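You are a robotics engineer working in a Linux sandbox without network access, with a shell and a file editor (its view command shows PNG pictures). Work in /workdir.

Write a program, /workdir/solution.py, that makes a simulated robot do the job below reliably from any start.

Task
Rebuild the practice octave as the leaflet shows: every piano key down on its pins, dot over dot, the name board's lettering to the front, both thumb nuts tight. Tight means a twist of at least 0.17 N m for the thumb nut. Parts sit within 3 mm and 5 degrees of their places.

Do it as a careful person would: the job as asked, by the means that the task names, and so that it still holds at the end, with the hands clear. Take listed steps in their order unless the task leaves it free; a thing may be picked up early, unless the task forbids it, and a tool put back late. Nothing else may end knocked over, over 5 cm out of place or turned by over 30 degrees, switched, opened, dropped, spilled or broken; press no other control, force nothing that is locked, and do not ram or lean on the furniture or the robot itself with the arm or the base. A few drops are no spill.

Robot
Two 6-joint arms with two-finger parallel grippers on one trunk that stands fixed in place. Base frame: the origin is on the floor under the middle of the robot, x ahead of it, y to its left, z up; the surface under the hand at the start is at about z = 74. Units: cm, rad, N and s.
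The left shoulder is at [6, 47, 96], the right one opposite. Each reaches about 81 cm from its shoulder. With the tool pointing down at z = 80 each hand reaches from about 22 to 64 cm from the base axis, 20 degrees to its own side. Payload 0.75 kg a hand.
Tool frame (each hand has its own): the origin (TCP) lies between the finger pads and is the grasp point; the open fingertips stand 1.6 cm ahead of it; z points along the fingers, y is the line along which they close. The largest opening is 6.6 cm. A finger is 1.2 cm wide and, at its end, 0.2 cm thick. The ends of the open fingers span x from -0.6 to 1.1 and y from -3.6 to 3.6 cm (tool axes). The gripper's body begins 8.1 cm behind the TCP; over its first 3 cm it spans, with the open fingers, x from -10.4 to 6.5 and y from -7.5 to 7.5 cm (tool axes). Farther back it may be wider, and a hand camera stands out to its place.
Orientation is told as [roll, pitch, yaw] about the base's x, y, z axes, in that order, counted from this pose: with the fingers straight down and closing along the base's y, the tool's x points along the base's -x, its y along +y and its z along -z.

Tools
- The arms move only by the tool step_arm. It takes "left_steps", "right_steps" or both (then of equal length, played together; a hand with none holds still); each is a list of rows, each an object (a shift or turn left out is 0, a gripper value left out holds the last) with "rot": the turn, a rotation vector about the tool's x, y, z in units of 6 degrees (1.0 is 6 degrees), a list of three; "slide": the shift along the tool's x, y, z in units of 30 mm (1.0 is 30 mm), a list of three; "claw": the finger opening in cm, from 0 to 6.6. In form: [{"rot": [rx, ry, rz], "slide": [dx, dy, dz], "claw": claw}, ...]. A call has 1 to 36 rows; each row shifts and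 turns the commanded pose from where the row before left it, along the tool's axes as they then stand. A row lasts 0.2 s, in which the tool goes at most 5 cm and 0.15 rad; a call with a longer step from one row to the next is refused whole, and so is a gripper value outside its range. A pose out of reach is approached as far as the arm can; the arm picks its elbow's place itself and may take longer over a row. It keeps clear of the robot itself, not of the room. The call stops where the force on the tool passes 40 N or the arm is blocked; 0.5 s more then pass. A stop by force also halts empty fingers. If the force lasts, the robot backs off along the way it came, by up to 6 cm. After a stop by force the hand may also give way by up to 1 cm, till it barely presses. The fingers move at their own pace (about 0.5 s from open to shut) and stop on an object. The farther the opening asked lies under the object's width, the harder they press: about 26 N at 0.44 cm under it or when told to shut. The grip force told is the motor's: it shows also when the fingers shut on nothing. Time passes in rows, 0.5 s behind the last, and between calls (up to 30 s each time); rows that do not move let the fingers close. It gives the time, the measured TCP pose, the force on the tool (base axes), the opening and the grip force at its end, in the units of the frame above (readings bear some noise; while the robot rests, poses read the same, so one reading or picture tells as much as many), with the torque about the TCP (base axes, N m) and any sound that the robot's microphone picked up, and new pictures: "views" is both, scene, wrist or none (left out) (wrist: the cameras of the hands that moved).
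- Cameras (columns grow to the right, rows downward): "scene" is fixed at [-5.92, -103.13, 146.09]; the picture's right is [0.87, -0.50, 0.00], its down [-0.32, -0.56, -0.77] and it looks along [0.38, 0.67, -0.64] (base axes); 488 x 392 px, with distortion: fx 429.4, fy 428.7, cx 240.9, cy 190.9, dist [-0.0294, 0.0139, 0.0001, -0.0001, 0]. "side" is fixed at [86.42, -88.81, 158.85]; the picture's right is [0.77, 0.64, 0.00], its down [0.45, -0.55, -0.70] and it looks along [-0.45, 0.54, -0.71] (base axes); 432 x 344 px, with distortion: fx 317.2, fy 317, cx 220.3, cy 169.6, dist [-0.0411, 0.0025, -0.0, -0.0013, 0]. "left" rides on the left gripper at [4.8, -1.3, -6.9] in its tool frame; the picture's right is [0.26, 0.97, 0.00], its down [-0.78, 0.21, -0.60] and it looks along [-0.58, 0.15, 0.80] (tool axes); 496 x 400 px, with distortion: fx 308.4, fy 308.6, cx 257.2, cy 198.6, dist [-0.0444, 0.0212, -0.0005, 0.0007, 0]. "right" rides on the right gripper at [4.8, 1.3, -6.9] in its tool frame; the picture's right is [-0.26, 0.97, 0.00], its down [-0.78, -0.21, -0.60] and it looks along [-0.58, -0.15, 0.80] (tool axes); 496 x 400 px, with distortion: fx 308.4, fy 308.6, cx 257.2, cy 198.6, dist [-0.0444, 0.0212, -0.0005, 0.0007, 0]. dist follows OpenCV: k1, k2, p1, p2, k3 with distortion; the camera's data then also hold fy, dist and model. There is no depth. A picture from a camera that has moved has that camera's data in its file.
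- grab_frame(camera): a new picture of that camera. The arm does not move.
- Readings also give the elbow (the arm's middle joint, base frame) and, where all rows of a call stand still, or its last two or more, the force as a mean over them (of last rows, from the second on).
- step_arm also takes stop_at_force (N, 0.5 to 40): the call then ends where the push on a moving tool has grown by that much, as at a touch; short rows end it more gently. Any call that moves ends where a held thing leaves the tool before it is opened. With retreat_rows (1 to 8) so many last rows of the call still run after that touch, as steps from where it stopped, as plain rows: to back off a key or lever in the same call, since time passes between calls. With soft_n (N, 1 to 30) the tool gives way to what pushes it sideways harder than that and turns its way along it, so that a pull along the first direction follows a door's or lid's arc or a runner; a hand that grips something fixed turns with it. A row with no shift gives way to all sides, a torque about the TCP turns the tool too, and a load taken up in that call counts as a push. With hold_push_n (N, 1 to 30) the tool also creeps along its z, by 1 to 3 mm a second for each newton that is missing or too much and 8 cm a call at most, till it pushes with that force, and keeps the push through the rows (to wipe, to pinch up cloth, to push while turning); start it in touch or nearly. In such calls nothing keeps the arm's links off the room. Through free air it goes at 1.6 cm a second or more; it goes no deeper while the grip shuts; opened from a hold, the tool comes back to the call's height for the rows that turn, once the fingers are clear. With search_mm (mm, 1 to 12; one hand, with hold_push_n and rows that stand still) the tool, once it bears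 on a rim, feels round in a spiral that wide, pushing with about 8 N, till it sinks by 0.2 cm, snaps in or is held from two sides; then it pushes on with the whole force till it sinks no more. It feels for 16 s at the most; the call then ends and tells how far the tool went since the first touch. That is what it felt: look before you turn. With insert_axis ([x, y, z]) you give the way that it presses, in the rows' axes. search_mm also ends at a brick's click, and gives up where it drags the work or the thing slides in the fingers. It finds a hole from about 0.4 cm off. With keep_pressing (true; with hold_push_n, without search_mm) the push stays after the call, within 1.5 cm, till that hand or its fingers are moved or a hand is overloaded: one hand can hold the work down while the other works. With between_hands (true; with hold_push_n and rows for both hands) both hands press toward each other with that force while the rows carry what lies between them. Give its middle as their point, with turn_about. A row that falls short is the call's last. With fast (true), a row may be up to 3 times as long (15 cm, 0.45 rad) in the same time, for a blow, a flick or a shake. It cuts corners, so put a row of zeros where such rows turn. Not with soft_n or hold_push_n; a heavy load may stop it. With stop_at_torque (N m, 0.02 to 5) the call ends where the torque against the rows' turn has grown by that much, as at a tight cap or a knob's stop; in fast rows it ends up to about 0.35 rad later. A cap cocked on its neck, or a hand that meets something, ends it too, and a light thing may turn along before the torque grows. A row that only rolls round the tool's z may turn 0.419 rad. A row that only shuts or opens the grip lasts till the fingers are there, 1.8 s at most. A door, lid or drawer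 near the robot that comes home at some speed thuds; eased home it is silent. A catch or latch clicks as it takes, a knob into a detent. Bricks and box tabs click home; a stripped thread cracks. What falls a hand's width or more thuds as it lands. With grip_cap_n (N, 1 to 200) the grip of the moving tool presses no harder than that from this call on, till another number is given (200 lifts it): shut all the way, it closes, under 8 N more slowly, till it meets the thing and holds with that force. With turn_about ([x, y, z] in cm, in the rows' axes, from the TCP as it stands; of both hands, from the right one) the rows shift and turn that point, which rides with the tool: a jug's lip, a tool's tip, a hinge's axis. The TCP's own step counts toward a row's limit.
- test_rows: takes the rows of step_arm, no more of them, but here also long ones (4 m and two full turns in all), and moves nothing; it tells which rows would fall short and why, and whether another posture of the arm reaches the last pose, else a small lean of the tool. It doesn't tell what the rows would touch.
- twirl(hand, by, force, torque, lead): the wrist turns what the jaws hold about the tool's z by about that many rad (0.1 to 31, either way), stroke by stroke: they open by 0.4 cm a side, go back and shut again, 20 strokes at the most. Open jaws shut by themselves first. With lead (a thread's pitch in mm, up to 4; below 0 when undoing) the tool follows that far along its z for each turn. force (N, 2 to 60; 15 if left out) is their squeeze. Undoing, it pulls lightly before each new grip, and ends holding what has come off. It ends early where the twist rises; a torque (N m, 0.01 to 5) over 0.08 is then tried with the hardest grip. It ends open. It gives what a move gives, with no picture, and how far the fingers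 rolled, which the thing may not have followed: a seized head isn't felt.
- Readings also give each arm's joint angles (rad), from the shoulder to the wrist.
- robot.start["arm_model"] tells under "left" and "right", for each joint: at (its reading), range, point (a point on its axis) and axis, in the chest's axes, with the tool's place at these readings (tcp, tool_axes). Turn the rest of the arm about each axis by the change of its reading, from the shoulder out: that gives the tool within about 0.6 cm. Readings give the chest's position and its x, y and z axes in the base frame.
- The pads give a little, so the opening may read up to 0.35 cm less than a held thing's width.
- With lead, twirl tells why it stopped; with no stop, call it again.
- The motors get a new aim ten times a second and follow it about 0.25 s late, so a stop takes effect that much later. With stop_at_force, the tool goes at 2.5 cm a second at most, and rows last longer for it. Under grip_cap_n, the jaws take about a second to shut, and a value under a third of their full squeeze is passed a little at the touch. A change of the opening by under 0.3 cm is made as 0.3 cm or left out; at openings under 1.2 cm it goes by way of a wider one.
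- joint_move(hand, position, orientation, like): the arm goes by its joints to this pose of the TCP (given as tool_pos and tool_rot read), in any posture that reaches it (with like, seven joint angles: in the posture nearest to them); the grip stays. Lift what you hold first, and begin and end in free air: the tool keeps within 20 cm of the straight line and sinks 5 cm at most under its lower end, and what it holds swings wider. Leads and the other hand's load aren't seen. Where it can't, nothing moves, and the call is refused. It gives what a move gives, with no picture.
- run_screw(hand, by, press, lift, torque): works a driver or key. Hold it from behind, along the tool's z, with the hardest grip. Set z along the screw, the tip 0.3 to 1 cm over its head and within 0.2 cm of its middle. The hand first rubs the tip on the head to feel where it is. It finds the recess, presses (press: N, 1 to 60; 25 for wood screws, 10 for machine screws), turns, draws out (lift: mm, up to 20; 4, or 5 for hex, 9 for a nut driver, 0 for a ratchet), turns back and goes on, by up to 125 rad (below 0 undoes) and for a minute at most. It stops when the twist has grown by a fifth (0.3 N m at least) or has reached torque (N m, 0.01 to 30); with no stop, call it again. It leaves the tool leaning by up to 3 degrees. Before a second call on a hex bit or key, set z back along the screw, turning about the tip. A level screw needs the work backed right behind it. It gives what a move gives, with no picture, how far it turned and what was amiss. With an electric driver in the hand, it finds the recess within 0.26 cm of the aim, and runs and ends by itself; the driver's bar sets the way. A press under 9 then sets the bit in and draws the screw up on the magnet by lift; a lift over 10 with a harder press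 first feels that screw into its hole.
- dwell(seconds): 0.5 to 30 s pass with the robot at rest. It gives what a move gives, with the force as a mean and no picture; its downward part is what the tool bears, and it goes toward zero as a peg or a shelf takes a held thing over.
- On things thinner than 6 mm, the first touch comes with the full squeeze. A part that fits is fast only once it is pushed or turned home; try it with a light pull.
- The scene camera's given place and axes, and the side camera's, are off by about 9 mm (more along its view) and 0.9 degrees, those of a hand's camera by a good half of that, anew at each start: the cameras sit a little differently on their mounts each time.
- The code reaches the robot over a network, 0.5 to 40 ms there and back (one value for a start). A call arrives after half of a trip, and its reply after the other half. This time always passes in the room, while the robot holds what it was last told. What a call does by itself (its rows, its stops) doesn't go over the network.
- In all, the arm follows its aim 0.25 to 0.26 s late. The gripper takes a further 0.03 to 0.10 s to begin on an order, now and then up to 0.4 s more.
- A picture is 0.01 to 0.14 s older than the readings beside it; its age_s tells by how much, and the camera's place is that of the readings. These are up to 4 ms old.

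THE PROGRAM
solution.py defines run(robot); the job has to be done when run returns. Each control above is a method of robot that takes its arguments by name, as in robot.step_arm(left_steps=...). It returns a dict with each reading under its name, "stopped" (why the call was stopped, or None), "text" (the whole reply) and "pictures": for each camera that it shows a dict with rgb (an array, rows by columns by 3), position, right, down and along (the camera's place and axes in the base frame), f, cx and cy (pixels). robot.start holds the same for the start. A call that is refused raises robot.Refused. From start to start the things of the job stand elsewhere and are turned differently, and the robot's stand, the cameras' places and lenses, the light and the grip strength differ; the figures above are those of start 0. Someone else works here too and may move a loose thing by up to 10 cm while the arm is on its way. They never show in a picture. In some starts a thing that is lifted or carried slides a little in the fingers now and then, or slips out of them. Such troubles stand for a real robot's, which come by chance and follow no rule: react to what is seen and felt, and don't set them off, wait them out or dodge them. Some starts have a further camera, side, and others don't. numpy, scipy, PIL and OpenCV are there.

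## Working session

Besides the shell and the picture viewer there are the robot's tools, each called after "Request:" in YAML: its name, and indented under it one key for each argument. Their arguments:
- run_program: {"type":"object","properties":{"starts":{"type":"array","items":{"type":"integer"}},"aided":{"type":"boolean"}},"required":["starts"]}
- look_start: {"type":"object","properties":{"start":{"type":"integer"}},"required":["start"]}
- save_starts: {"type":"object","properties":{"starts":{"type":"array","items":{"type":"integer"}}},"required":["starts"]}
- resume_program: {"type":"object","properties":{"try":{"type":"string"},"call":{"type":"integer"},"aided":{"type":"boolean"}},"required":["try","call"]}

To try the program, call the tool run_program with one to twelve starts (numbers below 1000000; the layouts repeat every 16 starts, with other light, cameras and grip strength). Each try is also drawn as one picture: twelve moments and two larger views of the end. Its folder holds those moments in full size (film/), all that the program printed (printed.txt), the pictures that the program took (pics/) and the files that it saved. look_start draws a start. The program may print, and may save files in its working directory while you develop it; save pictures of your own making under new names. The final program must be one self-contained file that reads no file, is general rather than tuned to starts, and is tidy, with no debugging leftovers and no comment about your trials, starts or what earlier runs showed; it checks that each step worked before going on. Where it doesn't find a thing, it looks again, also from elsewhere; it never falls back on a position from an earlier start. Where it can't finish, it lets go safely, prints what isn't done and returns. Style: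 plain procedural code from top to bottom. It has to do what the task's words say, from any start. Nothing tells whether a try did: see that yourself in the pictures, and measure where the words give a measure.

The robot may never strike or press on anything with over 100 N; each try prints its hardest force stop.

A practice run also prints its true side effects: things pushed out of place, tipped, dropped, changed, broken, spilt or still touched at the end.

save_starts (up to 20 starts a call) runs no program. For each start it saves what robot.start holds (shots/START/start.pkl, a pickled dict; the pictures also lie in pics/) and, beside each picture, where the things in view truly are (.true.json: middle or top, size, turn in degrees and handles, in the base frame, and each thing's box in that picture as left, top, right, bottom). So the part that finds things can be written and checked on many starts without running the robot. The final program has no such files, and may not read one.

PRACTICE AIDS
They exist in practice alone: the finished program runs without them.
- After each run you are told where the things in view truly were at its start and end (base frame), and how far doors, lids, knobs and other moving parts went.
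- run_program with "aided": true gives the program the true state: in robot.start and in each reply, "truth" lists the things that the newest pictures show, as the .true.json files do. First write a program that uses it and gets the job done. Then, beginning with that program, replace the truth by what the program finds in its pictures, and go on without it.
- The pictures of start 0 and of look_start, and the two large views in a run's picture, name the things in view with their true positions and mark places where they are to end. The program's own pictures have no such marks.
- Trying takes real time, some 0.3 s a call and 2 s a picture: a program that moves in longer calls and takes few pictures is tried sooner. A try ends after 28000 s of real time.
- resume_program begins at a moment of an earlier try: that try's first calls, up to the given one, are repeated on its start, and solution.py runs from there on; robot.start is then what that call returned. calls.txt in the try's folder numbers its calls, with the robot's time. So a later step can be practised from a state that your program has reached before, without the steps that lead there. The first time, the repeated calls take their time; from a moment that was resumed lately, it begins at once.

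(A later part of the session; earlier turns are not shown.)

```bash
cd /workdir; cat src/j_hold.py
```

```text
# ---------------------------------------------------------------- taking, carrying and setting down

TIP = 1.63  # of the fingers, ahead of the TCP
IN_HAND = np.array([0.25, 0.04, 0.15, 0.006, 0.025, 0.006])
BAR_IN_HAND = np.array([0.02, 0.04, 0.04, 0.006, 0.006, 0.006])  # the hand's camera sees little but its long edges
IN_THE_AIR = np.array([0.4, 0.5, 0.5, 0.03, 0.02, 0.02])
NUT_IN_HAND = np.array([0.12, 0.12, 0.15, 0.003, 0.003, 0.001])
NUT_LEAN = 0.66  # as far as a hand can lean either way over the table


def make_hold(part, side, along, yaw, pitch, roll):
    """tool is the tool's pose in the part's frame; at yaw 0 the hand's camera is on the side of the part's front.

    The hand comes from the part's top, turned by so many quarters about its length as side tells.
    The open fingers need a span to pass the part. Once it is lifted, the pads turn it square: laid is the hold after that.
    A nut is held on the wrist's axis, or by a leaning hand with the fingertips beyond its middle, lest it be squeezed out.
    """
    centre, breadth, top = section(part, along)
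    width, height = (top, breadth) if side % 2 else (breadth, top)
    lowest = 0.3 + (width / 2 + 0.45) * abs(np.sin(roll))
    level = max(height - part.depth - 1.5 * abs(roll), lowest) + 0.4 * abs(np.sin(pitch))
    upper, lower = width / 2 * np.cos(roll) + (height - level) * abs(np.sin(roll)), width / 2 / np.cos(roll)
    middle = pose(centre, turn(X * side * np.pi / 2) @ turn(Z * yaw))
    beyond, pad = -0.35 * np.sin(pitch) * (part.kind == "nut"), 0.3 * bool(part.kind != "nut" or pitch)
    tool, laid = (middle @ hand_pose((beyond, 0, level - height / 2), 0, pitch, angle)
                  @ pose((-pad, np.sign(angle) * (upper - lower) / 2, -TIP)) for angle in (roll, 0))
    suits = along in part.grips and not (side or roll or (part.kind in KEYS and yaw))
    suits = suits and abs(pitch) <= (0 if part.kind == "nut" else 0.45)
    return Record(tool=tool, side=side, middle=middle, width=width, depth=height - level, pitch=pitch, roll=roll, suits=suits,
                  span=upper + lower, laid=Record(tool=laid, span=width),
                  cost=0.15 * abs(along - part.grips[0]) + 2 * abs(pitch) + 8 * abs(roll))


@functools.lru_cache
def holds(part, side=0):
    """The ways to hold a part, the best first; some suit its fitting too."""
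    yaws = np.arange(12) * np.pi / 6 if part.kind == "nut" else (0, np.pi)
    pitches = (0, -0.1, 0.15, -0.2, 0.3, -0.3, -0.45, 0.45, -0.6, -0.75, -0.9)
    rolls = (0,) if part.kind == "nut" else (0, *np.outer((0.15, 0.3, 0.45, 0.6, 0.7, 0.8, 0.9), (1, -1)).ravel())
    found = (make_hold(part, side, *way) for way in itertools.product(part.grips + part.spare_grips, yaws, pitches, rolls))
    return sorted((hold for hold in found if hold.depth > 0.35 + hold.width / 2 * abs(np.sin(hold.roll))), key=lambda hold: hold.cost)


def soft_keys(bench, part):
    """The fitted keys, which give way to a finger on the strip."""
    return [key for key in bench.parts if key.kind in KEYS and key.base and part.kind == "strip"]


def has_room(bench, arm, part, a, hold, play_room, rise, spare=0.15):
    """Whether the hand can come down on the part in the pose a and go up again."""
    tool = a @ hold.tool
    if spare_reach(arm, [tool, shifted(tool, Z * rise)]).min() < spare:
        return False
    points = apply(tool, hand_points(hold.span + play_room))
    body = points[-len(BODY_POINTS):]
    if body[:, 2].min() < TABLE + 1.2 or points[:, 2].min() < TABLE + 0.1:
        return False
    return (clearance(bench, points, [part, *soft_keys(bench, part)]) > 0.1 and clearance(bench, body, [part]) > 0.9
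            and clearance(bench, points - tool[:3, 2] * 2.5, [part]) > 0.1)


def strain(arm, tools):
    """The cost of poses for which the arm is nearly stretched out, since it is unsteady there."""
    spare = spare_reach(arm, tools)
    return 0.9 * np.maximum(2.2 - spare, 0) + 4 * np.maximum(0.8 - spare, 0)


def fitting_ways(bench, part, spare=0.15):
    """The arms and holds with which the part can be put in its place; place is on the frame."""
    places = [part.place @ flat_pose(0, 0, 0, yaw) for yaw in (0, np.pi)[:1 + (part.kind in ("strip", "rail"))]]
    lowest = Z * (part.drop + 0.5 * (part.kind == "strip"))
    for hold, arm, place in itertools.product([hold for hold in holds(part) if hold.suits], bench.arms, places):
        a = shifted(bench.frame.pose @ place, lowest)
        if has_room(bench, arm, part, a, hold, 0.4, part.entry, spare):
            cost = hold.cost + abs(hold.pitch) + 2 * strain(arm, a @ hold.tool)[0]
            yield Record(arm=arm, hold=hold, cost=cost, place=place, relay=None)


def free_spots(bench, part, passing, breadth):
    """Poses where the part could be set down, and what each costs: on the table or, in passing, on the shelf."""
    outlines = [footprint(thing.form, thing.last_seen, 4.0) if thing.pose is None else footprint(thing.form, thing.pose)
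                for thing in bench.things if thing is not part and not (thing.pose is None and thing.last_seen is None)]
    room = cv2.distanceTransform(uncovered(bench.worktop, outlines), cv2.DIST_L2, 5) * CELL
    yaws = np.arange(12) * np.pi / 6
    spots = np.array([flat_pose(x, y, TABLE, yaw) for x in range(24, 57, 3) for y in range(-75, 58, 3) for yaw in yaws])
    spine = spots[:, None, :2, 3] + spots[:, None, :2, 0] * np.linspace(part.form.low[0], part.form.high[0], 11)[:, None]
    free = room[cells_at(spine)].min(1).clip(0, 8) - breadth / 2
    shelf = [flat_pose(SHELF_EDGE - 5 - abs(np.cos(yaw)) * part.form.high[0], 0, SHELF, yaw) for yaw in yaws[[2, 3, 4, 8, 9, 10]]]
    shelf = [a for a in shelf if clearance(bench, apply(a, part_points(part)), [part, bench.platform]) > 2 and passing]
    shelf_cost = 0.3 if part.kind in KEYS else 4.0
    return np.reshape([*spots[free > 1.3], *shelf], (-1, 4, 4)), np.r_[0.1 + 1.8 / free[free > 1.3] ** 2, [shelf_cost] * len(shelf)]


def relay_plan(bench, part, picks, passing):
    """The cheapest way to set the part down so that it can be taken anew for its fitting."""
    fits = sorted(fitting_ways(bench, part), key=lambda way: way.cost)[:10]
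    spots, costs = free_spots(bench, part, passing, part.width)
    if not len(spots):
        return None
    distances = [np.linalg.norm(spots[:, :2, 3] - a[:2, 3], axis=1) for a in (part.pose, bench.frame.pose @ part.place)]
    costs = costs + 0.005 * sum(distances) + 0.05 * (1 - spots[:, :2, 0] @ part.pose[:2, 0])
    by_pick, by_fit = (np.float32([np.where(spare_reach(way.arm, shifted(spots @ way.hold.laid.tool, Z * 3)) > 1.5, way.cost, np.inf)
                                   for way in ways]).reshape(-1, len(spots)) for ways in (picks, fits))
    totals, tested = by_pick[:, None] + by_fit + np.float32(costs), {}
    options = np.flatnonzero(np.isfinite(totals))
    for option in options[np.argsort(totals.flat[options])]:
        i, j, n = np.unravel_index(option, totals.shape)
        for way in (picks[i], fits[j]):
            if (way, n) not in tested:
                tested[way, n] = has_room(bench, way.arm, part, spots[n], way.hold.laid, 1.2, 3, 1.1)
        if tested[picks[i], n] and tested[fits[j], n]:
            return Record(arm=picks[i].arm, hold=picks[i].hold, cost=totals[i, j, n] + 1.0, place=None, relay=spots[n])
    return None


def picking_ways(bench, part, side, play_room):
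    """Some arms and holds with which the part can be taken by that side."""
    picks, ways = [], holds(part, side)
    for arm in bench.arms:
        costs = strain(arm, part.pose @ np.array([hold.tool for hold in ways])) + [hold.cost for hold in ways]
        for cost, hold in sorted(zip(costs, ways), key=lambda item: item[0]):
            if (cost < 20 and sum(pick.arm is arm and pick.hold.pitch == hold.pitch for pick in picks) < 2
                    and has_room(bench, arm, part, part.pose, hold, play_room, 1, -0.5 if part.kind == "cheek" else 0.15)):
                picks.append(Record(arm=arm, hold=hold, cost=cost, place=None, relay=None))
    return picks


def turning_hold(nut, lie, lean, yaw):
    """A hold across the disc of a fallen nut. The hand leans toward the nut's top, and will lean back to set it down."""
    middle = pose(Z * (0.96 if lie < 1.5 else 0.7), turn(X * (lie * np.pi / 2 - lean)) @ turn(Z * yaw))
    return Record(tool=middle @ pose(matrix=DOWN) @ pose((-0.3, 0, 0.4 - TIP)), side=max(lie - (lean + NUT_LEAN) / (np.pi / 2), 0),
                  middle=middle, width=nut.width, span=nut.width, depth=1.5, pitch=lean, roll=0, cost=0)


def turning_plan(bench, nut):
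    """The arm and hold with which a fallen nut can be turned farthest toward upright."""
    level, lie = nut_lie(nut.pose)
    spins, plans = np.arange(12 if lie > 1.85 else 1) * np.pi / 6, []
    for arm, spin, lean, yaw in itertools.product(bench.arms, spins, (NUT_LEAN, 0.55, 0.4, 0.2, 0, -0.3), (np.pi / 2, -np.pi / 2)):
        a, hold = level @ flat_pose(0, 0, 0, spin), turning_hold(nut, lie, lean, yaw)
        if has_room(bench, arm, nut, a, hold, 0.9, 1):
            cost = 5 * hold.side + abs(lean) + 3 * np.exp(-spare_reach(arm, a @ hold.tool)[0] / 4)
            plans.append(Record(arm=arm, hold=hold, cost=cost, place=None, relay=None, pose=a))
    plan = min(plans, key=lambda plan: plan.cost, default=None)
    nut.pose = plan.pose if plan else nut.pose
    return plan


def make_plan(bench, part, relay_only=False):
    """The cheapest arm and hold to take the part with, and where to bring it: to its place or first to a relay."""
    if part.kind == "nut" and part.pose[2, 2] < 0.95:
        return turning_plan(bench, part)
    fits = sorted(fitting_ways(bench, part), key=lambda way: way.cost)
    if not fits:
        raise Setback(f"the hands cannot get at the place of the {part.name}")
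    for side, play_room in itertools.product(sides_up(part), (0.9, 0.45)):
        plans = [Record(**{**vars(fit), "cost": fit.cost + strain(fit.arm, part.pose @ fit.hold.tool)[0]}) for fit in fits[:40]
                 if not (side or relay_only) and has_room(bench, fit.arm, part, part.pose, fit.hold, play_room, 1)]
        if not any(plan.cost < 1.3 for plan in plans):
            picks = picking_ways(bench, part, side, play_room)
            plans += picks if side else filter(None, [relay_plan(bench, part, picks, not relay_only)])
        if plans:
            return min(plans, key=lambda plan: plan.cost)
    return None


def sight(bench, arm, part):
    """Makes sure that a loose part and those round it lie where they are thought to."""
    spreads = {thing: freedom(thing, 0.15, 0.01) for thing in near(bench, part, 12) if thing in loose_parts(bench)}
    spreads[part] = freedom(part, 0.4, 0.03)
    before = {thing: thing.pose for thing in spreads}
    matches = look(bench, arm, spreads, CAMERA_SPREAD * (0.4 if part.kind in BARS else 1))
    note("sight", part.name, arm.side, matches[part].overall, matches[part].share, matches[part].count, gap(before[part], part.pose), bench.shot.slack)
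    for thing in reversed(spreads):
        if absent(matches[thing]) or (thing is part and not matches[part].good):
            thing.pose = before[thing]
            if not thing.unmoved:
                lose(thing)
                raise Setback(f"the {thing.name} is not where it was")


def sight_offered(bench, arm, part, shots):
    """Measures where the other hand truly holds the part out, from a new shot and the earlier ones."""
    giver, probe = part.holder, Record(**{**vars(part), "holder": None})
    others = [thing for thing in bench.things if thing is not part]
    shots.append(snap(bench, arm))
    match = refine(shots, [probe, *others], {probe: IN_THE_AIR}, WIDE[1:], slack=None)[probe]
    note("offered", match.overall, match.share, match.count, gap(part.pose, probe.pose))
    if match.overall < 0.18:
        raise Setback(f"the {part.name} is not where the other hand should hold it")
    giver.trim = probe.pose @ inverse(part.pose) @ giver.trim
    read_arms(bench, bench.reply)


def close_on(bench, arm, part, hold, opening):
    """Goes down on the part from just above it, no deeper than keys under a finger give way, and shuts the fingers."""
    tool, firm = part.pose @ hold.tool, [thing for thing in bench.things if thing not in soft_keys(bench, part)]
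    fingers = apply(tool, hand_points(opening)) + Z * KEY_DIP
    tool = shifted(tool, Z * next((up for up in (0, 0.15, 0.3) if clearance(bench, fingers + Z * up, firm) > 0), 0.45))
    arrive(bench, arm, tool, 0.16, pace=0.3)
    set_fingers(bench, arm, 0)
    note("gripped", arm.opening, gap(tool, arm.pose))
    if not hold.width - 0.45 < arm.opening < hold.width + 0.3 + abs(hold.roll):
        set_fingers(bench, arm, opening)
        if not part.holder:
            lose(part)
        raise Setback(f"the grip missed the {part.name}")


def grasp(bench, arm, part, hold, opening):
    """Goes down on the part from just above it and takes it into the hand."""
    close_on(bench, arm, part, hold, opening)
    grip = inverse(arm.pose) @ part.pose
    arm.held, arm.hold, part.holder, part.grip = part, hold, arm, squared(grip, hold)
    part.base, part.done, part.askew, part.unmoved, part.match = None, False, False, False, 0.0
    return grip


def stand_off(arm, tool, distance):
    """The tool's pose drawn back along the fingers; partly upward where the wrist would come too near straight."""
    poses = [drawn_in(arm, shifted(tool @ pose(-Z * (distance - up)), Z * up)) for up in distance * np.array([0, 0.3, 0.6])]
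    return next((a for a in poses if spare_reach(arm, a)[0] > 0), poses[0])


def take(bench, arm, part, hold):
    """Looks at the part from close by, grips it and lifts it a little."""
    make_way(bench, arm)
    travel(bench, arm, stand_off(arm, part.pose @ hold.tool, 7), claw=6.6)
    sight(bench, arm, part)
    opening = hold.span + next((extra for extra in (1.6, 1.2) if has_room(bench, arm, part, part.pose, hold, extra + 0.4, 0, -9)), 0.8)
    arrive(bench, arm, drawn_in(arm, part.pose @ hold.tool @ pose(-Z * (hold.depth + 0.9 + 2 * abs(hold.roll))), 0.1), 0.2, claw=opening)
    sight(bench, arm, part)
    grip = grasp(bench, arm, part, hold, opening)
    lift(bench, arm)
    guesses = [squared(grip, hold, share) for share in (0.5, 0.0) if not flat_in_hand(arm)]
    inspect(bench, arm, guesses + [slid(part.grip, 0, pitch) for pitch in (0.13, -0.13, 0.26, -0.26)])


def take_over(bench, arm, part, hold):
    """Takes the part that the other hand holds out, after looking at it from aside and from close by."""
    giver, shots = part.holder, []
    aside = 4 * np.sign(giver.pose[:3, 2] @ (part.pose @ hold.tool)[:3, 1])
    travel(bench, arm, part.pose @ hold.tool @ pose((0, aside, -7)), claw=6.6)
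    sight_offered(bench, arm, part, shots)
    for back, opening in ((6, 6.6), (hold.depth + 1.2, hold.width + 2)):
        arrive(bench, arm, part.pose @ hold.tool @ pose(-Z * back), 0.2, claw=opening)
        sight_offered(bench, arm, part, shots)
< truncated lines 250-252 >
...s(bench, giver, giver.opening + 1.6)
    back_off(bench, giver)
    inspect(bench, arm)


def back_off(bench, arm):
    move(bench, arm, drawn_in(arm, arm.pose @ pose(-Z * 5)), pace=0.6)


def flat_in_hand(arm):
    """Whether the opening tells that the pads lie flat on the part."""
    return arm.opening < arm.hold.width + 0.05


def lift(bench, arm):
    """Raises what the hand has gripped; what lies under the shelf's edge is first drawn out along its length."""
    part, steps = arm.held, [Z * 1.5, Z * 5]
    under = SHELF_EDGE + 1.2 - footprint(part.form, part.pose)[:, 0, 0].min()
    if under > 0 and part.pose[2, 3] < SHELF - 1:
        along = part.pose[:3, 0] * [1, 1, 0]
        out = under * (along / along[0] if abs(along[0]) > 0.6 else X)
        rise = Z * np.clip(SHELF_UNDERSIDE - 0.8 - top_of(part), 0.1, 0.7)
        steps = [rise, rise + out, Z * 5 + out]
    move(bench, arm, *(drawn_in(arm, shifted(arm.pose, step), 0.1 + step[2] / 16) for step in steps), pace=0.5)


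def slid(grip, along, pitch):
    """The pose of a part in the hand after it has slid and turned between the pads."""
    return pose((along, 0, 1), turn(Y * pitch)) @ pose(-Z) @ grip


def squared(grip, hold, share=1.0):
    """The pose of a part in the hand once the pads have turned its sides flat against them, or by a share of that."""
    across = (grip @ hold.middle)[:3, 1]
    axis = np.cross(across, Y * np.sign(across[1]))
    grip = pose(Z * TIP, turn(share * axis * np.arcsin(norm(axis)) / max(norm(axis), 1e-9))) @ pose(-Z * TIP) @ grip
    return shifted(grip, -Y * share * (grip @ hold.middle)[1, 3])


def best_grip(bench, shot, part, spread, groups, enough):
    """Fits a held part to a shot from one grip after another, group by group, till it matches well enough."""
    tried = []
    for group in groups:
        for part.grip in group:
            part.pose = part.holder.pose @ part.grip
            matches = refine([shot], bench.things, {part: spread}, MEDIUM)
            match = matches[part]
            score = match.overall * (1 if match.good else 0.6) if shot.arm is part.holder else (match.overall + match.share) / 2
            unproven = match.share < 0.15 and abs(untwist(inverse(groups[0][0]) @ part.grip)[0]) > 0.5
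            tried.append((score * (1 if not tried else 0.4 if unproven else 0.8), part.grip, shot.slack, matches))
        if max(item[0] for item in tried) > enough:
            break
    score, part.grip, shot.slack, matches = max(tried, key=lambda item: item[0])
    trim_by(bench, shot)
    if part.grip is not tried[0][1] or len(tried) > 9: note("GUESSES", len(tried), tried[0][0], score)
    note("inspect" if shot.arm is part.holder else "helper", matches[part].overall, matches[part].share, matches[part].count, matches[bench.frame].overall, matches[bench.frame].count, untwist(inverse(groups[0][0]) @ part.grip), bench.shot.slack)
    return score, matches


def inspect(bench, arm, guesses=()):
    """Measures how the part lies in the hand, starting from how it lay, from these guesses and, if need be, from others.

    The tilt of a bar is left to the other hand's camera, since edges beside it are easily taken for its own.
    """
    part, shot = arm.held, snap(bench, arm)
    before = squared(part.grip, arm.hold, 0.5 * flat_in_hand(arm))
    spread = NUT_IN_HAND if part.kind == "nut" else BAR_IN_HAND if part.kind in BARS else IN_HAND
    slides = () if part.kind in BARS else (0, 0.8, -0.8, 1.6, -1.6)
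    others = [slid(before, along, pitch) for along in slides for pitch in (0, 0.15, -0.15, 0.3, -0.3)][1:]
    part.match, matches = best_grip(bench, shot, part, spread, ([before, *guesses], others), max(0.22, 0.68 * part.match))
    return matches


def let_go(bench, arm, extra):
    part = arm.held
    arm.held = part.holder = None
    set_fingers(bench, arm, arm.opening + extra)


def set_down(bench, arm, plan=None):
    """Sets what the hand holds down where it can be taken well, or else on the nearest spot that is free."""
    part, side = arm.held, arm.hold.side
    rest = resting(part, side)
    lowest = apply(rest @ inverse(part.grip), hand_points(arm.opening + 1.2))[:, 2].min()
    hold = Record(tool=inverse(rest) @ shifted(rest @ inverse(part.grip), Z * np.clip(0.15 - lowest, 0, 1)), span=arm.opening)
    if not (side or plan and has_room(bench, arm, part, plan.relay, hold, 1.2, 3, 0.8)):
        plan = relay_plan(bench, part, [Record(arm=arm, hold=Record(laid=hold), cost=0)], True)
    spots, costs = free_spots(bench, part, not side, arm.opening)
    costs += 0.01 * np.linalg.norm(spots[:, :2, 3] - part.pose[:2, 3], axis=1) + 0.1 * (1 - spots[:, :2, 0] @ part.pose[:2, 0])
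    spots = [*([plan.relay] if plan else []), *spots[np.argsort(costs)] @ rest]
    spot = next((spot for spot in spots if has_room(bench, arm, part, spot, hold, 1.2, 3, 0.8)), None)
    if spot is None:
        raise Setback(f"there is no room for the {part.name}")
    make_way(bench, arm)
    travel(bench, arm, shifted(spot, Z * 3) @ inverse(part.grip))
    inspect(bench, arm)
    for height in (1.5, 0.7, 0.0):
        if bearing(bench, arm) < TOUCH:
            move(bench, arm, shifted(spot, Z * height) @ inverse(part.grip), pace=0.2, free=height > 0)
    note("set down", gap(spot, part.pose), bearing(bench, arm))
    let_go(bench, arm, 1.2)
    if side:
        lose(part)
    else:
        part.pose = flat_pose(*part.pose[:2, 3], spot[2, 3], yaw_of(part.pose))
    back_off(bench, arm)


def meeting(giver, taker):
    """A pose in mid-air for the part that one hand holds, and a hold in which the other can take it by the next side."""
    own, options = inverse(giver.held.grip), []
    for side in (1, 3) if giver.hold.side == 2 else (0,):
        for hold in holds(giver.held, side):
            tips, bodies = (apply(hold.tool, point)[0] - apply(own, point)[0] for point in (Z * TIP, -Z * 9.5))
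            if hold.roll or abs(hold.pitch) > 0.35 or abs(tips) < 3.5 or bodies * np.sign(tips) < 6.4:
                continue
            up = -own[:3, 2] - hold.tool[:3, 2]
            level = pose(matrix=turn(X * np.arctan2(up[1], up[2]))) @ pose(-(own[:3, 3] + hold.tool[:3, 3]) / 2)
            poses = np.array([flat_pose(40, 0, 95, yaw) @ level for yaw in np.arange(24) * np.pi / 12])
            tools = ((giver, poses @ own), (taker, poses @ hold.tool), (taker, poses @ hold.tool @ pose(-Z * 7)))
            ease = np.min([np.minimum(spare_reach(arm, a), -20 * arm.sign * a[:, 1, 2]) for arm, a in tools], axis=0)
            options += [(hold.cost - 0.1 * ease[n], poses[n], hold) for n in np.flatnonzero(ease > 4)]
    if not options:
        raise Setback(f"the hands cannot turn the {giver.held.name} over")
    return min(options, key=lambda option: option[0])[1:]


def set_upright(bench, part):
    """Passes a part that lay on its side or its back from hand to hand till it is upright, and sets it down."""
    while part.holder.hold.side and part.kind != "nut":
        giver, taker = part.holder, other_arm(bench, part.holder)
        a, hold = meeting(giver, taker)
        note("meeting", giver.side, yaw_of(a), hold.side, hold.tool[0, 3], hold.pitch)
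        make_way(bench, giver)
        travel(bench, giver, a @ inverse(part.grip))
        inspect(bench, giver)
        take_over(bench, taker, part, hold)
    set_down(bench, part.holder)
    if part.kind in BARS:
        lose(part)


def hook_pose(arm, behind, away):
    """The tool's pose with the fingertips behind a flat part's far face, leaning no more than the reach requires."""
    hooks = [hand_pose(np.r_[behind[:2], TABLE + 0.6] + away * (1.0 + 1.8 * lean), np.arctan2(away[1], away[0]), -lean)
             @ pose((-0.3, 0, -TIP)) for lean in np.arange(0.1, 0.85, 0.1)]
    return max(hooks, key=lambda hook: min(spare_reach(arm, [hook, shifted(hook, Z * 2.5)]).min(), 2))


def draw_near(bench, part):
    """Hooks the open fingers behind a flat part that lies too far off and draws it nearer; tells whether that could be done."""
    arm, middle = nearest_arm(bench, part.pose[:3, 3]), apply(part.pose, (part.form.low + part.form.high) / 2)
    away = turn(Z * yaw_of(part.pose)) @ Y
    away *= np.sign(away @ (middle - arm.shoulder))
    behind = middle + away * part.width / 2
    hook = hook_pose(arm, behind, away)
    hand = apply(hook, hand_points(6.6))
    moving = np.vstack([apply(part.pose, part_points(part)), hand])
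    pulls = [way * next((length for length in range(1, 11) if clearance(bench, moving + way * (length + 1.8), [part]) < 0.6), 11)
             for way in (turn(Z * angle) @ -away for angle in (0, 0.2, -0.2, 0.4, -0.4))]
    pull = min(pulls, key=lambda pull: pull @ away)
    note("draw near", part.name, arm.side, pull, spare_reach(arm, hook), clearance(bench, hand))
    if (top_of(part) > TABLE + 1.9 or norm(pull) < 1.5 or norm((middle - arm.shoulder)[:2]) < 57
            or spare_reach(arm, hook)[0] < -0.3 or clearance(bench, hand, [part]) < 0.2):
        return False
    make_way(bench, arm)
    travel(bench, arm, drawn_in(arm, shifted(hook, Z * 5 - away * 3)), claw=6.6)
    sight(bench, arm, part)
    arrive(bench, arm, shifted(hook, Z * 2.5), 0.3)
    arrive(bench, arm, hook, 0.2, pace=0.3)
    end = hook_pose(arm, behind + pull - away * 0.8, away)
    move(bench, arm, end, pace=0.2, free=False)
    move(bench, arm, drawn_in(arm, shifted(end, away * 0.7), 0.1), drawn_in(arm, shifted(end, Z * 4 + away * 0.7), 1.5), pace=0.4)
    part.pose = shifted(part.pose, pull)
    lose(part)
    return True


def lay_aside(bench, part, plan):
    """Takes a part out of the way; tells whether the plan allowed that."""
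    if plan is None or plan.relay is None:
        return False
    take(bench, plan.arm, part, plan.hold)
    set_down(bench, plan.arm, plan)
    return True


def obstacles(bench, part, plan):
    """The loose parts that keep the hands from a much better hold on this one than the plan has."""
    def with_only(*kept):
        return Record(**{**vars(bench), "things": [thing for thing in bench.things if thing in kept or thing not in others]})

    others = [other for other in loose_parts(bench) if other is not part]
    picks = [pick for side in sides_up(part) if part.kind != "nut" for pick in picking_ways(with_only(), part, side, 0.9)]
    pick = min(picks, key=lambda pick: pick.cost, default=None)
    if pick is None or (plan and plan.cost < pick.cost + 3.5):
        return []
    return [other for other in others if not has_room(with_only(other), pick.arm, part, part.pose, pick.hold, 0.9, 1, -9)]


def make_room(bench, others):
    """Lays one of these loose parts elsewhere; tells whether that could be done."""
    return any(lay_aside(bench, other, make_plan(bench, other, True)) for other in dict.fromkeys(others) if other in loose_parts(bench))


def in_the_way(bench, shift):
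    """The loose parts that the frame would come too near if it were shifted."""
    outline = footprint(bench.frame.form, shifted(bench.frame.pose, shift), 1.2)
    return [part for part in loose_parts(bench) if cv2.intersectConvexConvex(outline, footprint(part.form, part.pose))[0] > 0]


def within_reach(bench, shift, spare):
    """Whether the hands could get at all open places, with so much reach to spare, if the frame were shifted about so.

    Room is left for the frame to creep toward the shelf, since it cannot be shifted once the keys are on.
    """
    before = bench.frame.pose
    for error in (-0.5 * spare, 0.4 * shift.any()):
        place_frame(bench, shifted(before, shift + X * error))
        reached = all(next(fitting_ways(bench, part, spare), None) for part in reversed(bench.parts) if not part.base)
        place_frame(bench, before)
        if not reached:
            return False
    return True


def way_home(bench):
    return (bench.home - bench.frame.pose)[:3, 3] * [1, 1, 0]


def shift_to_work(bench):
    """The least shift of the frame with which the hands can get at its places well; if that will do, it stays near home."""
    home = way_home(bench)
    shifts = [home + (x, y, 0) for x in np.arange(-12, 8, 0.5) for y in np.arange(-3, 3.1)]
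    shifts = sorted((shift for shift in shifts if norm(shift) > 0.8), key=lambda shift: norm(shift) + len(in_the_way(bench, shift)))
    for spare, farthest in ((2.2, 3.7), (1.5, 3.7), (0.9, 3.7), (2.2, 13), (1.5, 13), (0.5, 13)):
        if within_reach(bench, np.zeros(3), max(spare - 0.8, 0.3)):
            break
        for shift in shifts:
            if norm(shift - home) < farthest and within_reach(bench, shift, spare):
                return shift
    return np.zeros(3)


def shift_back(bench):
    """The shift that brings the frame back near home, if it stands too far from there."""
    home = way_home(bench)
    return (home - np.clip(home, (-1.5, -3, 0), (1.5, 3, 0))) * (norm(home) > 4.3)


def clear_way(bench, shift):
    """Lays the parts elsewhere that the frame would run into."""
    before = bench.frame.pose
    for part in in_the_way(bench, shift):
        place_frame(bench, shifted(before, shift))
        plan = make_plan(bench, part, True)
        place_frame(bench, before)
        lay_aside(bench, part, plan)


def shift_frame(bench, shift):
    """Takes the frame by the bar in its middle, or by the rail once that is on, and draws it along the table."""
    rail = next((part for part in bench.parts if part.kind == "rail" and part.base), None)
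    handle = make_part("frame", "handle", rail.solids if rail else bar_solids(18.6, 0.9, KEY_BED - BOARD, "board"))
    handle.pose = bench.frame.pose @ (rail.place if rail else flat_pose(BALANCE_X, 0, BOARD, np.pi / 2))
    ways = ((arm, hold) for hold in holds(handle) for arm in bench.arms if not hold.roll
            and has_room(bench, arm, handle, handle.pose, hold, 1.5, 3, 1.5)
            and spare_reach(arm, shifted(handle.pose, shift) @ hold.tool)[0] > 1.5)
    arm, hold = next(ways, (None, None))
    note("frame shift", shift, arm and arm.side, arm and hold.pitch)
    if arm is None:
        raise Setback("the hands cannot get at the frame")
    make_way(bench, arm)
    travel(bench, arm, drawn_in(arm, handle.pose @ hold.tool @ pose(-Z * 4)), claw=hold.width + 1.5)
    check_frame(bench, look(bench, arm, {})[bench.frame])
    arrive(bench, arm, handle.pose @ hold.tool @ pose(-Z * 1.5), 0.2)
    close_on(bench, arm, handle, hold, hold.width + 1.5)
    gripped = arm.pose
    move(bench, arm, shifted(gripped, shift), pace=0.1, free=False)
    short = (shift - (arm.pose - gripped)[:3, 3]) * [1, 1, 0]
    if 0.2 < norm(short) < 1.5:
        move(bench, arm, shifted(gripped, shift + short), pace=0.1, free=False)
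    note("dragged", short, gap(gripped, arm.pose), bench.reply[arm.side + "_contact_force"])
    place_frame(bench, shifted(bench.frame.pose, (arm.pose - gripped)[:3, 3] * [1, 1, 0]))
    move(bench, arm, arm.pose, free=False)
    set_fingers(bench, arm, hold.width + 1.5)
    back_off(bench, arm)
    seek_frame(bench)
```

```bash
cd /workdir; cat build.sh mk.sh final.py chk.py; cat t_syn.py; cat tmp/o0.txt tmp/o1.txt | cut -c1-200
```

```text
#!/bin/bash
# build.sh [main file] [resume state]: dev build with logging shim
cd /workdir; (cat src/*.py $1; echo "RESUME = '${2:+/workdir/$2}'"; cat shim.py) > solution.py; python -m py_compile solution.py
# mk.sh "LAYOUT SEED events" ... : mock runs, two at a time
cd /workdir; for j in "$@"; do echo "$j"; done | xargs -P2 -I{} -d'\n' bash -c 'read l s e <<< "{}"; OMP_NUM_THREADS=1 timeout 1500 python mock.py $l $s "${e:-dict()}" $FILE > tmp/m$s.txt 2>&1'
for j in "$@"; do read l s e <<< "$j"; echo "== $l $s: $(grep -v '^[0-9]*$' tmp/m$s.txt | uniq | tail -n ${N:-8} | cut -c1-${W:-130})"; done
# final.py : writes the clean, self-contained program (src/*.py without the logging lines) to the given path
import glob, re, sys
lines = ''.join(open(f).read() for f in sorted(glob.glob('/workdir/src/*.py'))).split('\n')
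open(sys.argv[1], 'w').write('\n'.join(l for l in lines if not re.search(r'\b(note|checkpoint)\(', l)))
# chk.py FILE: undefined global names, unused top-level names
import sys, ast, builtins, dis, types
src=open(sys.argv[1]).read(); code=compile(src,'s','exec'); top={i.argval for i in dis.get_instructions(code) if i.opname=='STORE_NAME'}
used=set()
def walk(c):
    for i in dis.get_instructions(c):
        if i.opname in('LOAD_GLOBAL','LOAD_NAME'):
            used.add(i.argval)
            if i.argval not in top and not hasattr(builtins,i.argval) and i.argval!='__name__': print('undefined',i.argval,'in',c.co_name)
    for k in c.co_consts:
        if isinstance(k,types.CodeType): walk(k)
walk(code); print('unused',sorted(top-used-{'run','__doc__'}))
# planning alone on synthetic layouts, with the hands' work taken as done: python t_syn.py "range(100,140)"
from st import *
import dev
N=[]; dev.note=lambda *a: N.append(a)
LAY=pickle.load(open('tmp/layouts.pkl','rb'))
def take(bench,arm,part,hold): E.append(f'{part.kind[:2]}{"r%.1f"%abs(hold.roll) if hold.roll else ""}') if hold.roll else None; part.grip=inverse(hold.laid.tool); H[0]=part
def set_down(bench,arm,plan=None): H[0].pose=plan.relay; R[0]+=1
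def fit(bench,arm,place): H[0].pose=bench.frame.pose@H[0].place
def seek(bench,part): part.pose=part.last_seen; E.append('sought '+part.kind)
def secure(bench,part): part.done=True
nop=lambda *a,**k: True
dev.take,dev.set_down,dev.fit,dev.seek,dev.secure=take,set_down,fit,seek,secure
for k in 'make_way travel sight arrive move stroke let_go withdraw free_hands checkpoint'.split(): setattr(dev,k,nop)
sf=dev.shift_frame
class Stop(Exception): pass
def stop(*a): raise Stop
def shift_frame(bench,sh):
    dev.make_way=stop
    try: sf(bench,sh)
    except Stop: place_frame(bench,shifted(bench.frame.pose,sh))
    finally: dev.make_way=nop
dev.shift_frame=shift_frame
dev.print=lambda s: E.append(s[9:])
for L in eval(sys.argv[1]):
    bench=load_state(33,154,sorted(int(f.split('_')[-1][:-4]) for f in glob.glob('runs/033_start154/state_*'))[2]); t=time.time(); E,H,R=[],[None],[0]
    holds.cache_clear()
    leaf=((MAP_XS>80)[:,None]&(MAP_YS>-35)[None]&(MAP_YS<5)[None]).astype(np.uint8); bench.backdrop=cv2.distanceTransform(1-leaf,cv2.DIST_L2,5)*CELL
    for a in bench.arms: a.trim=np.eye(4); a.offsets=np.zeros(6)
    f,poses=LAY[L]; bench.frame.pose=bench.home=f
    for p,a in zip(bench.parts,poses): p.pose=a; p.base=None; p.faulted=False
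    complete_survey(bench); persist(bench,4,move_frame,shift_to_work); w=(bench.frame.pose-f)[:2,3].round(1); ok=assemble(bench) and persist(bench,4,move_frame,shift_back)
    print(L,'ok  ' if ok else 'FAIL',round(time.time()-t),f[:2,3].round(1),w,(bench.frame.pose-f)[:2,3].round(1) if norm(w)>4.3 else '','relays',R[0],list(dict.fromkeys(E)),'' if ok else [(p.name,untwist(p.last_seen if p.pose is None else p.pose)[[0,1,5]].round(1)) for p in bench.parts if not p.done][:1],flush=True)
0 ok   37 [ 21.7 -25. ] [2. 0.]  relays 7 ['str0.1'] 
11 ok   25 [ 26.1 -20. ] [0. 0.]  relays 9 ['chr0.1'] 
12 ok   47 [21.9 -5. ] [2. 0.]  relays 7 [] 
13 ok   45 [30.7 -5.3] [-3.  2.]  relays 9 ['chr0.3', 'nar0.1', 'sought rail'] 
14 ok   42 [ 26.5 -15.1] [-1.5 -2. ]  relays 12 ['chr0.7', 'str0.3', 'nar0.3'] 
1 ok   40 [ 26.3 -15.3] [-2. -1.]  relays 9 ['chr0.7', 'sought rail', 'rar0.1'] 
100 ok   45 [ 31.1 -15.4] [-4.5 -3. ] [-1.5 -3. ] relays 14 ['chr0.1', 'str0.6', 'nar0.1'] 
102 ok   41 [ 26.6 -15.2] [-2.5 -1. ]  relays 10 ['chr0.1', 'chr0.3', 'str0.1'] 
104 ok   42 [ 31.2 -15.3] [-5. -3.] [-1.5 -3. ] relays 12 ['chr0.7', 'str0.7', 'nar0.5'] 
106 ok   40 [ 30.6 -15. ] [-5.5 -2. ] [-1.5 -2. ] relays 10 ['chr0.6'] 
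108 ok   40 [ 21.9 -14.9] [ 2. -1.]  relays 10 ['nar0.3'] 
110 ok   41 [ 31. -15.] [-5. -3.] [-1.5 -3. ] relays 12 ['chr0.5', 'nar0.1'] 
112 ok   50 [ 26.8 -10.1] [-3.5  3. ] [-1.5  3. ] relays 8 ['chr0.5', 'str0.1', 'sought rail'] 
114 ok   43 [ 21.3 -14.8] [ 2.5 -1. ]  relays 9 ['str0.3'] 
101 ok   42 [ 30.9 -14.9] [-5. -3.] [-1.5 -3. ] relays 11 ['chr0.5', 'nar0.3'] 
103 ok   25 [ 26.3 -24.7] [0. 0.]  relays 8 ['rar0.1'] 
105 ok   41 [ 22. -20.] [2. 0.]  relays 7 [] 
107 ok   39 [ 21.6 -24.8] [2.5 0. ]  relays 5 ['str0.5'] 
109 ok   39 [ 26.8 -15.1] [-1.5 -2. ]  relays 10 ['chr0.1'] 
111 ok   25 [ 26.2 -19.9] [0. 0.]  relays 9 ['chr0.1'] 
113 ok   24 [ 26.2 -24.9] [0. 0.]  relays 8 [] 
115 ok   40 [ 21.7 -14.7] [ 2. -1.]  relays 7 ['rar0.1'] 
117 ok   44 [ 30.7 -15.1] [-4.5 -3. ] [-1.5 -3. ] relays 13 ['chr0.5', 'nar0.1'] 
119 ok   40 [ 26.7 -14.8] [-1.5 -2. ]  relays 11 ['chr0.1'] 
121 ok   37 [ 21.4 -14.9] [ 2.5 -1. ]  relays 7 ['chr0.1'] 
123 ok   48 [ 21.2 -10.3] [2. 2.]  relays 7 ['chr0.1'] 
125 ok   41 [ 31.  -15.3] [-4.5 -3. ] [-1.5 -3. ] relays 11 ['str0.3'] 
127 ok   39 [ 26.3 -14.7] [-1.5 -2. ]  relays 8 ['chr0.3'] 
129 ok   25 [ 26.3 -24.7] [0. 0.]  relays 7 ['chr0.6', 'sought rail'] 
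131 ok   40 [ 21.7 -20.3] [2. 0.]  relays 8 ['chr0.6', 'nar0.1'] 
```

```bash
cd /workdir; sleep 570; cat tmp/o[01].txt | wc -l; grep -h FAIL tmp/o[01].txt | cut -c1-300
```

```text
59
```

```bash
cd /workdir; cat src/d_arm.py; sed -n 1,40p src/a_geo.py
```

```text
# ---------------------------------------------------------------- the arms

UPPER_ARM, FOREARM, HAND, ELBOW_LEAN = 30.594, 30.0, 20.0, 0.1974
REACH = UPPER_ARM + FOREARM - 0.15
JOINT_LOW = np.array([-2.0, -1.2, 0.0, -2.2, 0.0, -3.0])
JOINT_HIGH = np.array([2.0, 1.185, 2.9, 2.2, 2.15, 3.0])
FRICTION = np.array([0.0026, 0.005, 0.0068, 0.0018, 0.0026, 0.0024])
TOUCH = 4.0  # N; friction alone shows less than this upward


def tool_poses(arm, q):
    """Tool poses for rows of six joint angles."""
    upper, fore = q[:, 1] + ELBOW_LEAN, q[:, 1] + q[:, 2]
    out = UPPER_ARM * np.sin(upper) + FOREARM * np.sin(fore)
    wrist = np.c_[out * np.cos(q[:, 0]), out * np.sin(q[:, 0]), UPPER_ARM * np.cos(upper) + FOREARM * np.cos(fore)]
    poses = np.tile(np.eye(4), (len(q), 1, 1))
    poses[:, :3, :3] = (Rotation.from_euler("ZY", np.c_[q[:, 0], fore]) * Rotation.from_euler("ZYZ", q[:, 3:])).as_matrix()
    poses[:, :3, 3] = arm.shoulder + wrist + HAND * poses[:, :3, 2]
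    return poses


def wrists(arm, poses):
    return poses[:, :3, 3] - HAND * poses[:, :3, 2] - arm.shoulder


def joints_for(arm, poses):
    """Joint angles for these tool poses; a wrist that is too far out is drawn in."""
    poses = np.reshape(poses, (-1, 4, 4))
    wrist = wrists(arm, poses)
    span = np.clip(np.linalg.norm(wrist, axis=1), 1.0, UPPER_ARM + FOREARM - 0.01)
    line = np.arctan2(np.hypot(wrist[:, 0], wrist[:, 1]), wrist[:, 2])
    upper = line - np.arccos((span ** 2 + UPPER_ARM ** 2 - FOREARM ** 2) / (2 * span * UPPER_ARM))
    fore = line + np.arccos((span ** 2 + FOREARM ** 2 - UPPER_ARM ** 2) / (2 * span * FOREARM))
    heading = np.arctan2(wrist[:, 1], wrist[:, 0])
    rest = Rotation.from_euler("ZY", np.c_[heading, fore]).inv().as_matrix() @ poses[:, :3, :3]
    return np.c_[heading, upper - ELBOW_LEAN, fore - upper + ELBOW_LEAN, np.arctan2(rest[:, 1, 2], rest[:, 0, 2]),
                 np.arccos(np.clip(rest[:, 2, 2], -1, 1)), np.arctan2(rest[:, 2, 1], -rest[:, 2, 0])]


def spare_reach(arm, poses, bend=0.25):
    """How many cm each pose lies inside the arm's reach; below zero where a joint cannot take it or the wrist is bent less."""
    poses = np.reshape(poses, (-1, 4, 4))
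    q = joints_for(arm, poses) - arm.offsets
    room = np.minimum(q - JOINT_LOW - bend * np.eye(6)[4], JOINT_HIGH - q).min(1)
    return np.minimum(REACH - np.linalg.norm(wrists(arm, poses), axis=1), 40 * room)


def hand_pose(position, yaw=0.0, pitch=0.0, roll=0.0):
    return pose(position, Rotation.from_euler("xyz", [roll, pitch, yaw]).as_matrix() @ DOWN)


def lean_and_yaw(arm, a):
    """A tool pose as a lean from straight down and a yaw, the latter counted as the wrist is wound."""
    axis = np.cross(-Z, a[:3, 2])
    lean = axis / max(norm(axis), 1e-9) * np.arctan2(norm(axis), -a[2, 2])
    upright = turn(-lean) @ a[:3, :3] @ DOWN
    q = joints_for(arm, a)[0]
    wound = q[0] - q[5] - q[3] * np.cos(q[4])
    return lean, wound + (np.arctan2(upright[1, 0], upright[0, 0]) - wound + np.pi) % (2 * np.pi) - np.pi


def route(arm, stations, pace=1.0):
    """Poses, one a row, on straight lines through the stations."""
    poses = []
    for a, b in zip(stations, stations[1:]):
        (lean, yaw), (next_lean, next_yaw) = lean_and_yaw(arm, a), lean_and_yaw(arm, b)
        angle = np.hypot(norm(next_lean - lean), next_yaw - yaw)
        count = int(max(norm(b[:3, 3] - a[:3, 3]) / 3.6, angle / 0.115) / pace) + 1
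        for share in np.arange(1, count + 1) / count:
            matrix = turn(lean + share * (next_lean - lean)) @ turn(Z * (yaw + share * (next_yaw - yaw))) @ DOWN
            poses.append(pose(a[:3, 3] + share * (b[:3, 3] - a[:3, 3]), matrix))
    return np.array(poses)


def sag(q):
    """How far the arm's own weight draws each joint past its aim."""
    fore = q[:, 1] + q[:, 2]
    hand = np.sin(fore) * np.cos(q[:, 4]) + np.cos(fore) * np.sin(q[:, 4]) * np.cos(q[:, 3])
    levers = np.c_[np.sin(q[:, 1] + ELBOW_LEAN), np.sin(fore), hand]
    return levers @ np.array([[0, 0.0163, 0, 0, 0, 0], [0, 0.0149, 0.0063, 0, 0, 0], [0, 0.0044, 0.0065, 0, 0, 0]])


def make_arm(reply, side):
    """offsets are the errors of the joints' readings; trim is what the last picture added to them."""
    shoulder = np.add(reply["chest position"], reply["arm_model"][side]["point"][1])
    return Record(side=side, sign=1 if side == "left" else -1, shoulder=shoulder, offsets=np.zeros(6), trim=np.eye(4),
                  aim=None, mount=None, held=None, hold=None, sweeps=0)


def other_arm(bench, arm):
    return bench.arms[bench.arms[0] is arm]


def read_arms(bench, reply):
    """Takes in the readings of a reply; arm.pose is where the tool truly is, as far as is known."""
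    bench.reply = reply
    for arm in bench.arms:
        roll, pitch, yaw = reply[arm.side + "_tool_rot"]
        arm.read = hand_pose(reply[arm.side + "_tool_pos"], yaw, pitch, roll)
        arm.joints = joints_for(arm, arm.read)[0]
        arm.pose = arm.trim @ tool_poses(arm, arm.joints[None] + arm.offsets)[0]
        arm.opening = max(reply[arm.side + "_grip_width"], 0.0)
        if arm.aim is None:
            arm.aim = tool_poses(arm, arm.joints - sag(arm.joints[None]))[0]
        if arm.held:
            arm.held.pose = arm.pose @ arm.held.grip


def rows_to(arm, aims):
    """Rows that take the commanded pose through the aims."""
    rows = []
    for aim in aims:
        whole = untwist(inverse(arm.aim) @ aim)
        for left in range(int(max(norm(whole[:3]) / 4.9, norm(whole[3:]) / 0.147)) + 1, 0, -1):
            step = untwist(inverse(arm.aim) @ aim) / left
            rows.append({"slide": (step[:3] / 3).tolist(), "rot": (step[3:] / np.radians(6)).tolist()})
            arm.aim = arm.aim @ twist(step)
    return rows


def play(bench, arm, rows, **options):
    """Plays rows; tells whether they ran to their end."""
    for first in range(0, len(rows), 36):
        try:
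            read_arms(bench, bench.robot.step_arm(**{arm.side + "_steps": rows[first:first + 36]}, **options))
        except bench.robot.Refused as refusal:
            arm.aim = arm.read
            raise Setback(f"the robot refused a move: {refusal}")
        if bench.reply["stopped"]:
            arm.aim = arm.read
        check_grips(bench)
        if bench.reply["stopped"]:
            return False
    return True


def check_grips(bench):
    for arm in bench.arms:
        part = arm.held
        if part and arm.opening < 0.45 * part.width:
            arm.held = part.holder = None
            lose(part)
            raise Setback(f"the {part.name} slipped out of the hand")


def bearing(bench, arm):
    """How hard the hand bears down on something."""
    return bench.reply[arm.side + "_contact_force"][2]


def move(bench, arm, *stations, claw=None, pace=1.0, free=True, **options):
    """Moves through true tool poses and tells whether nothing stopped it.

    Each joint is led by its sag and its friction, and the latter is taken back at the end. After a move
    through free air, what is left of the error corrects the idea of where the commanded pose lies.
    """
    path = inverse(arm.trim) @ np.array([arm.pose, *route(arm, [arm.pose, *stations], pace)])
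    q = joints_for(arm, path) - arm.offsets
    droop = sag(q[1:])
    friction = FRICTION + 0.63 * np.abs(droop) * (np.arange(6) == 1)
    led = q[1:] - droop + friction * np.clip(np.diff(q, axis=0) / 0.001, -1, 1)
    rows = rows_to(arm, tool_poses(arm, np.vstack([led, led[-1], led[-1], q[-1] - droop[-1]])))
    if claw is not None:
        rows[0]["claw"] = claw
    ended = play(bench, arm, rows, **options)
    if ended and free and bearing(bench, arm) < TOUCH:
        error = gap(tool_poses(arm, q[-1:])[0], arm.read)
        size = np.abs(error / np.repeat([0.2, 0.006], 3)).max()
        arm.aim = nudged(arm.aim, error * (1 - 0.7 / max(size, 1)))
    return ended


def arrive(bench, arm, target, within=0.08, **options):
    """Moves to a pose in free air, and again till it is met; tells how far off it stays."""
    touches = 0
    for _ in range(4):
        ended = move(bench, arm, target, **options)
        touches += max(bearing(bench, arm) // TOUCH, 0)
        if not ended or touches > 1:
            raise Setback("the hand met something")
        error = gap(target, arm.pose)
        miss = max(norm(error[:2]), abs(error[2]) / 2.2, 12 * norm(error[3:]))
        if miss < within:
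            break
    return miss


def set_fingers(bench, arm, opening):
    play(bench, arm, [{"claw": float(np.clip(opening, 0, 6.6))}])
"""Rebuilds the practice octave with both arms and their hand cameras.

The hands look over the table and fit models of the frame and the parts to the edges in their pictures, which also
tells the errors of the joints and cameras. Then each part, in the leaflet's order, is looked at again, gripped,
measured in the hand, lowered onto its pins and checked in its place. The thumb nuts are turned down till the wrist
feels them tight. After a setback the hands are freed, what has gone missing is sought, and the step is tried anew.
Lengths are in cm and angles in rad; the job itself is at the end of the file.
"""
import functools
import itertools

import cv2
import numpy as np
from scipy.spatial import ConvexHull
from scipy.spatial.transform import Rotation


class Record:
    def __init__(self, **fields):
        self.__dict__.update(fields)


class Setback(Exception):
    """A step did not work out."""


# ---------------------------------------------------------------- poses (4 x 4, cm)

X, Y, Z = np.eye(3)
DOWN = np.diag([-1.0, 1.0, -1.0])


def turn(vector):
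    return cv2.Rodrigues(np.array(vector, float))[0]


def turn_vector(matrix):
    return Rotation.from_matrix(matrix).as_rotvec()
```

```bash
cd /workdir; (while pgrep -f t_syn.py >/dev/null; do sleep 10; done; echo finished) 
```

```text
Still running in the background as job /tmp/bash_jobs.1000/e82dc317e0ff (pid 19950).
```

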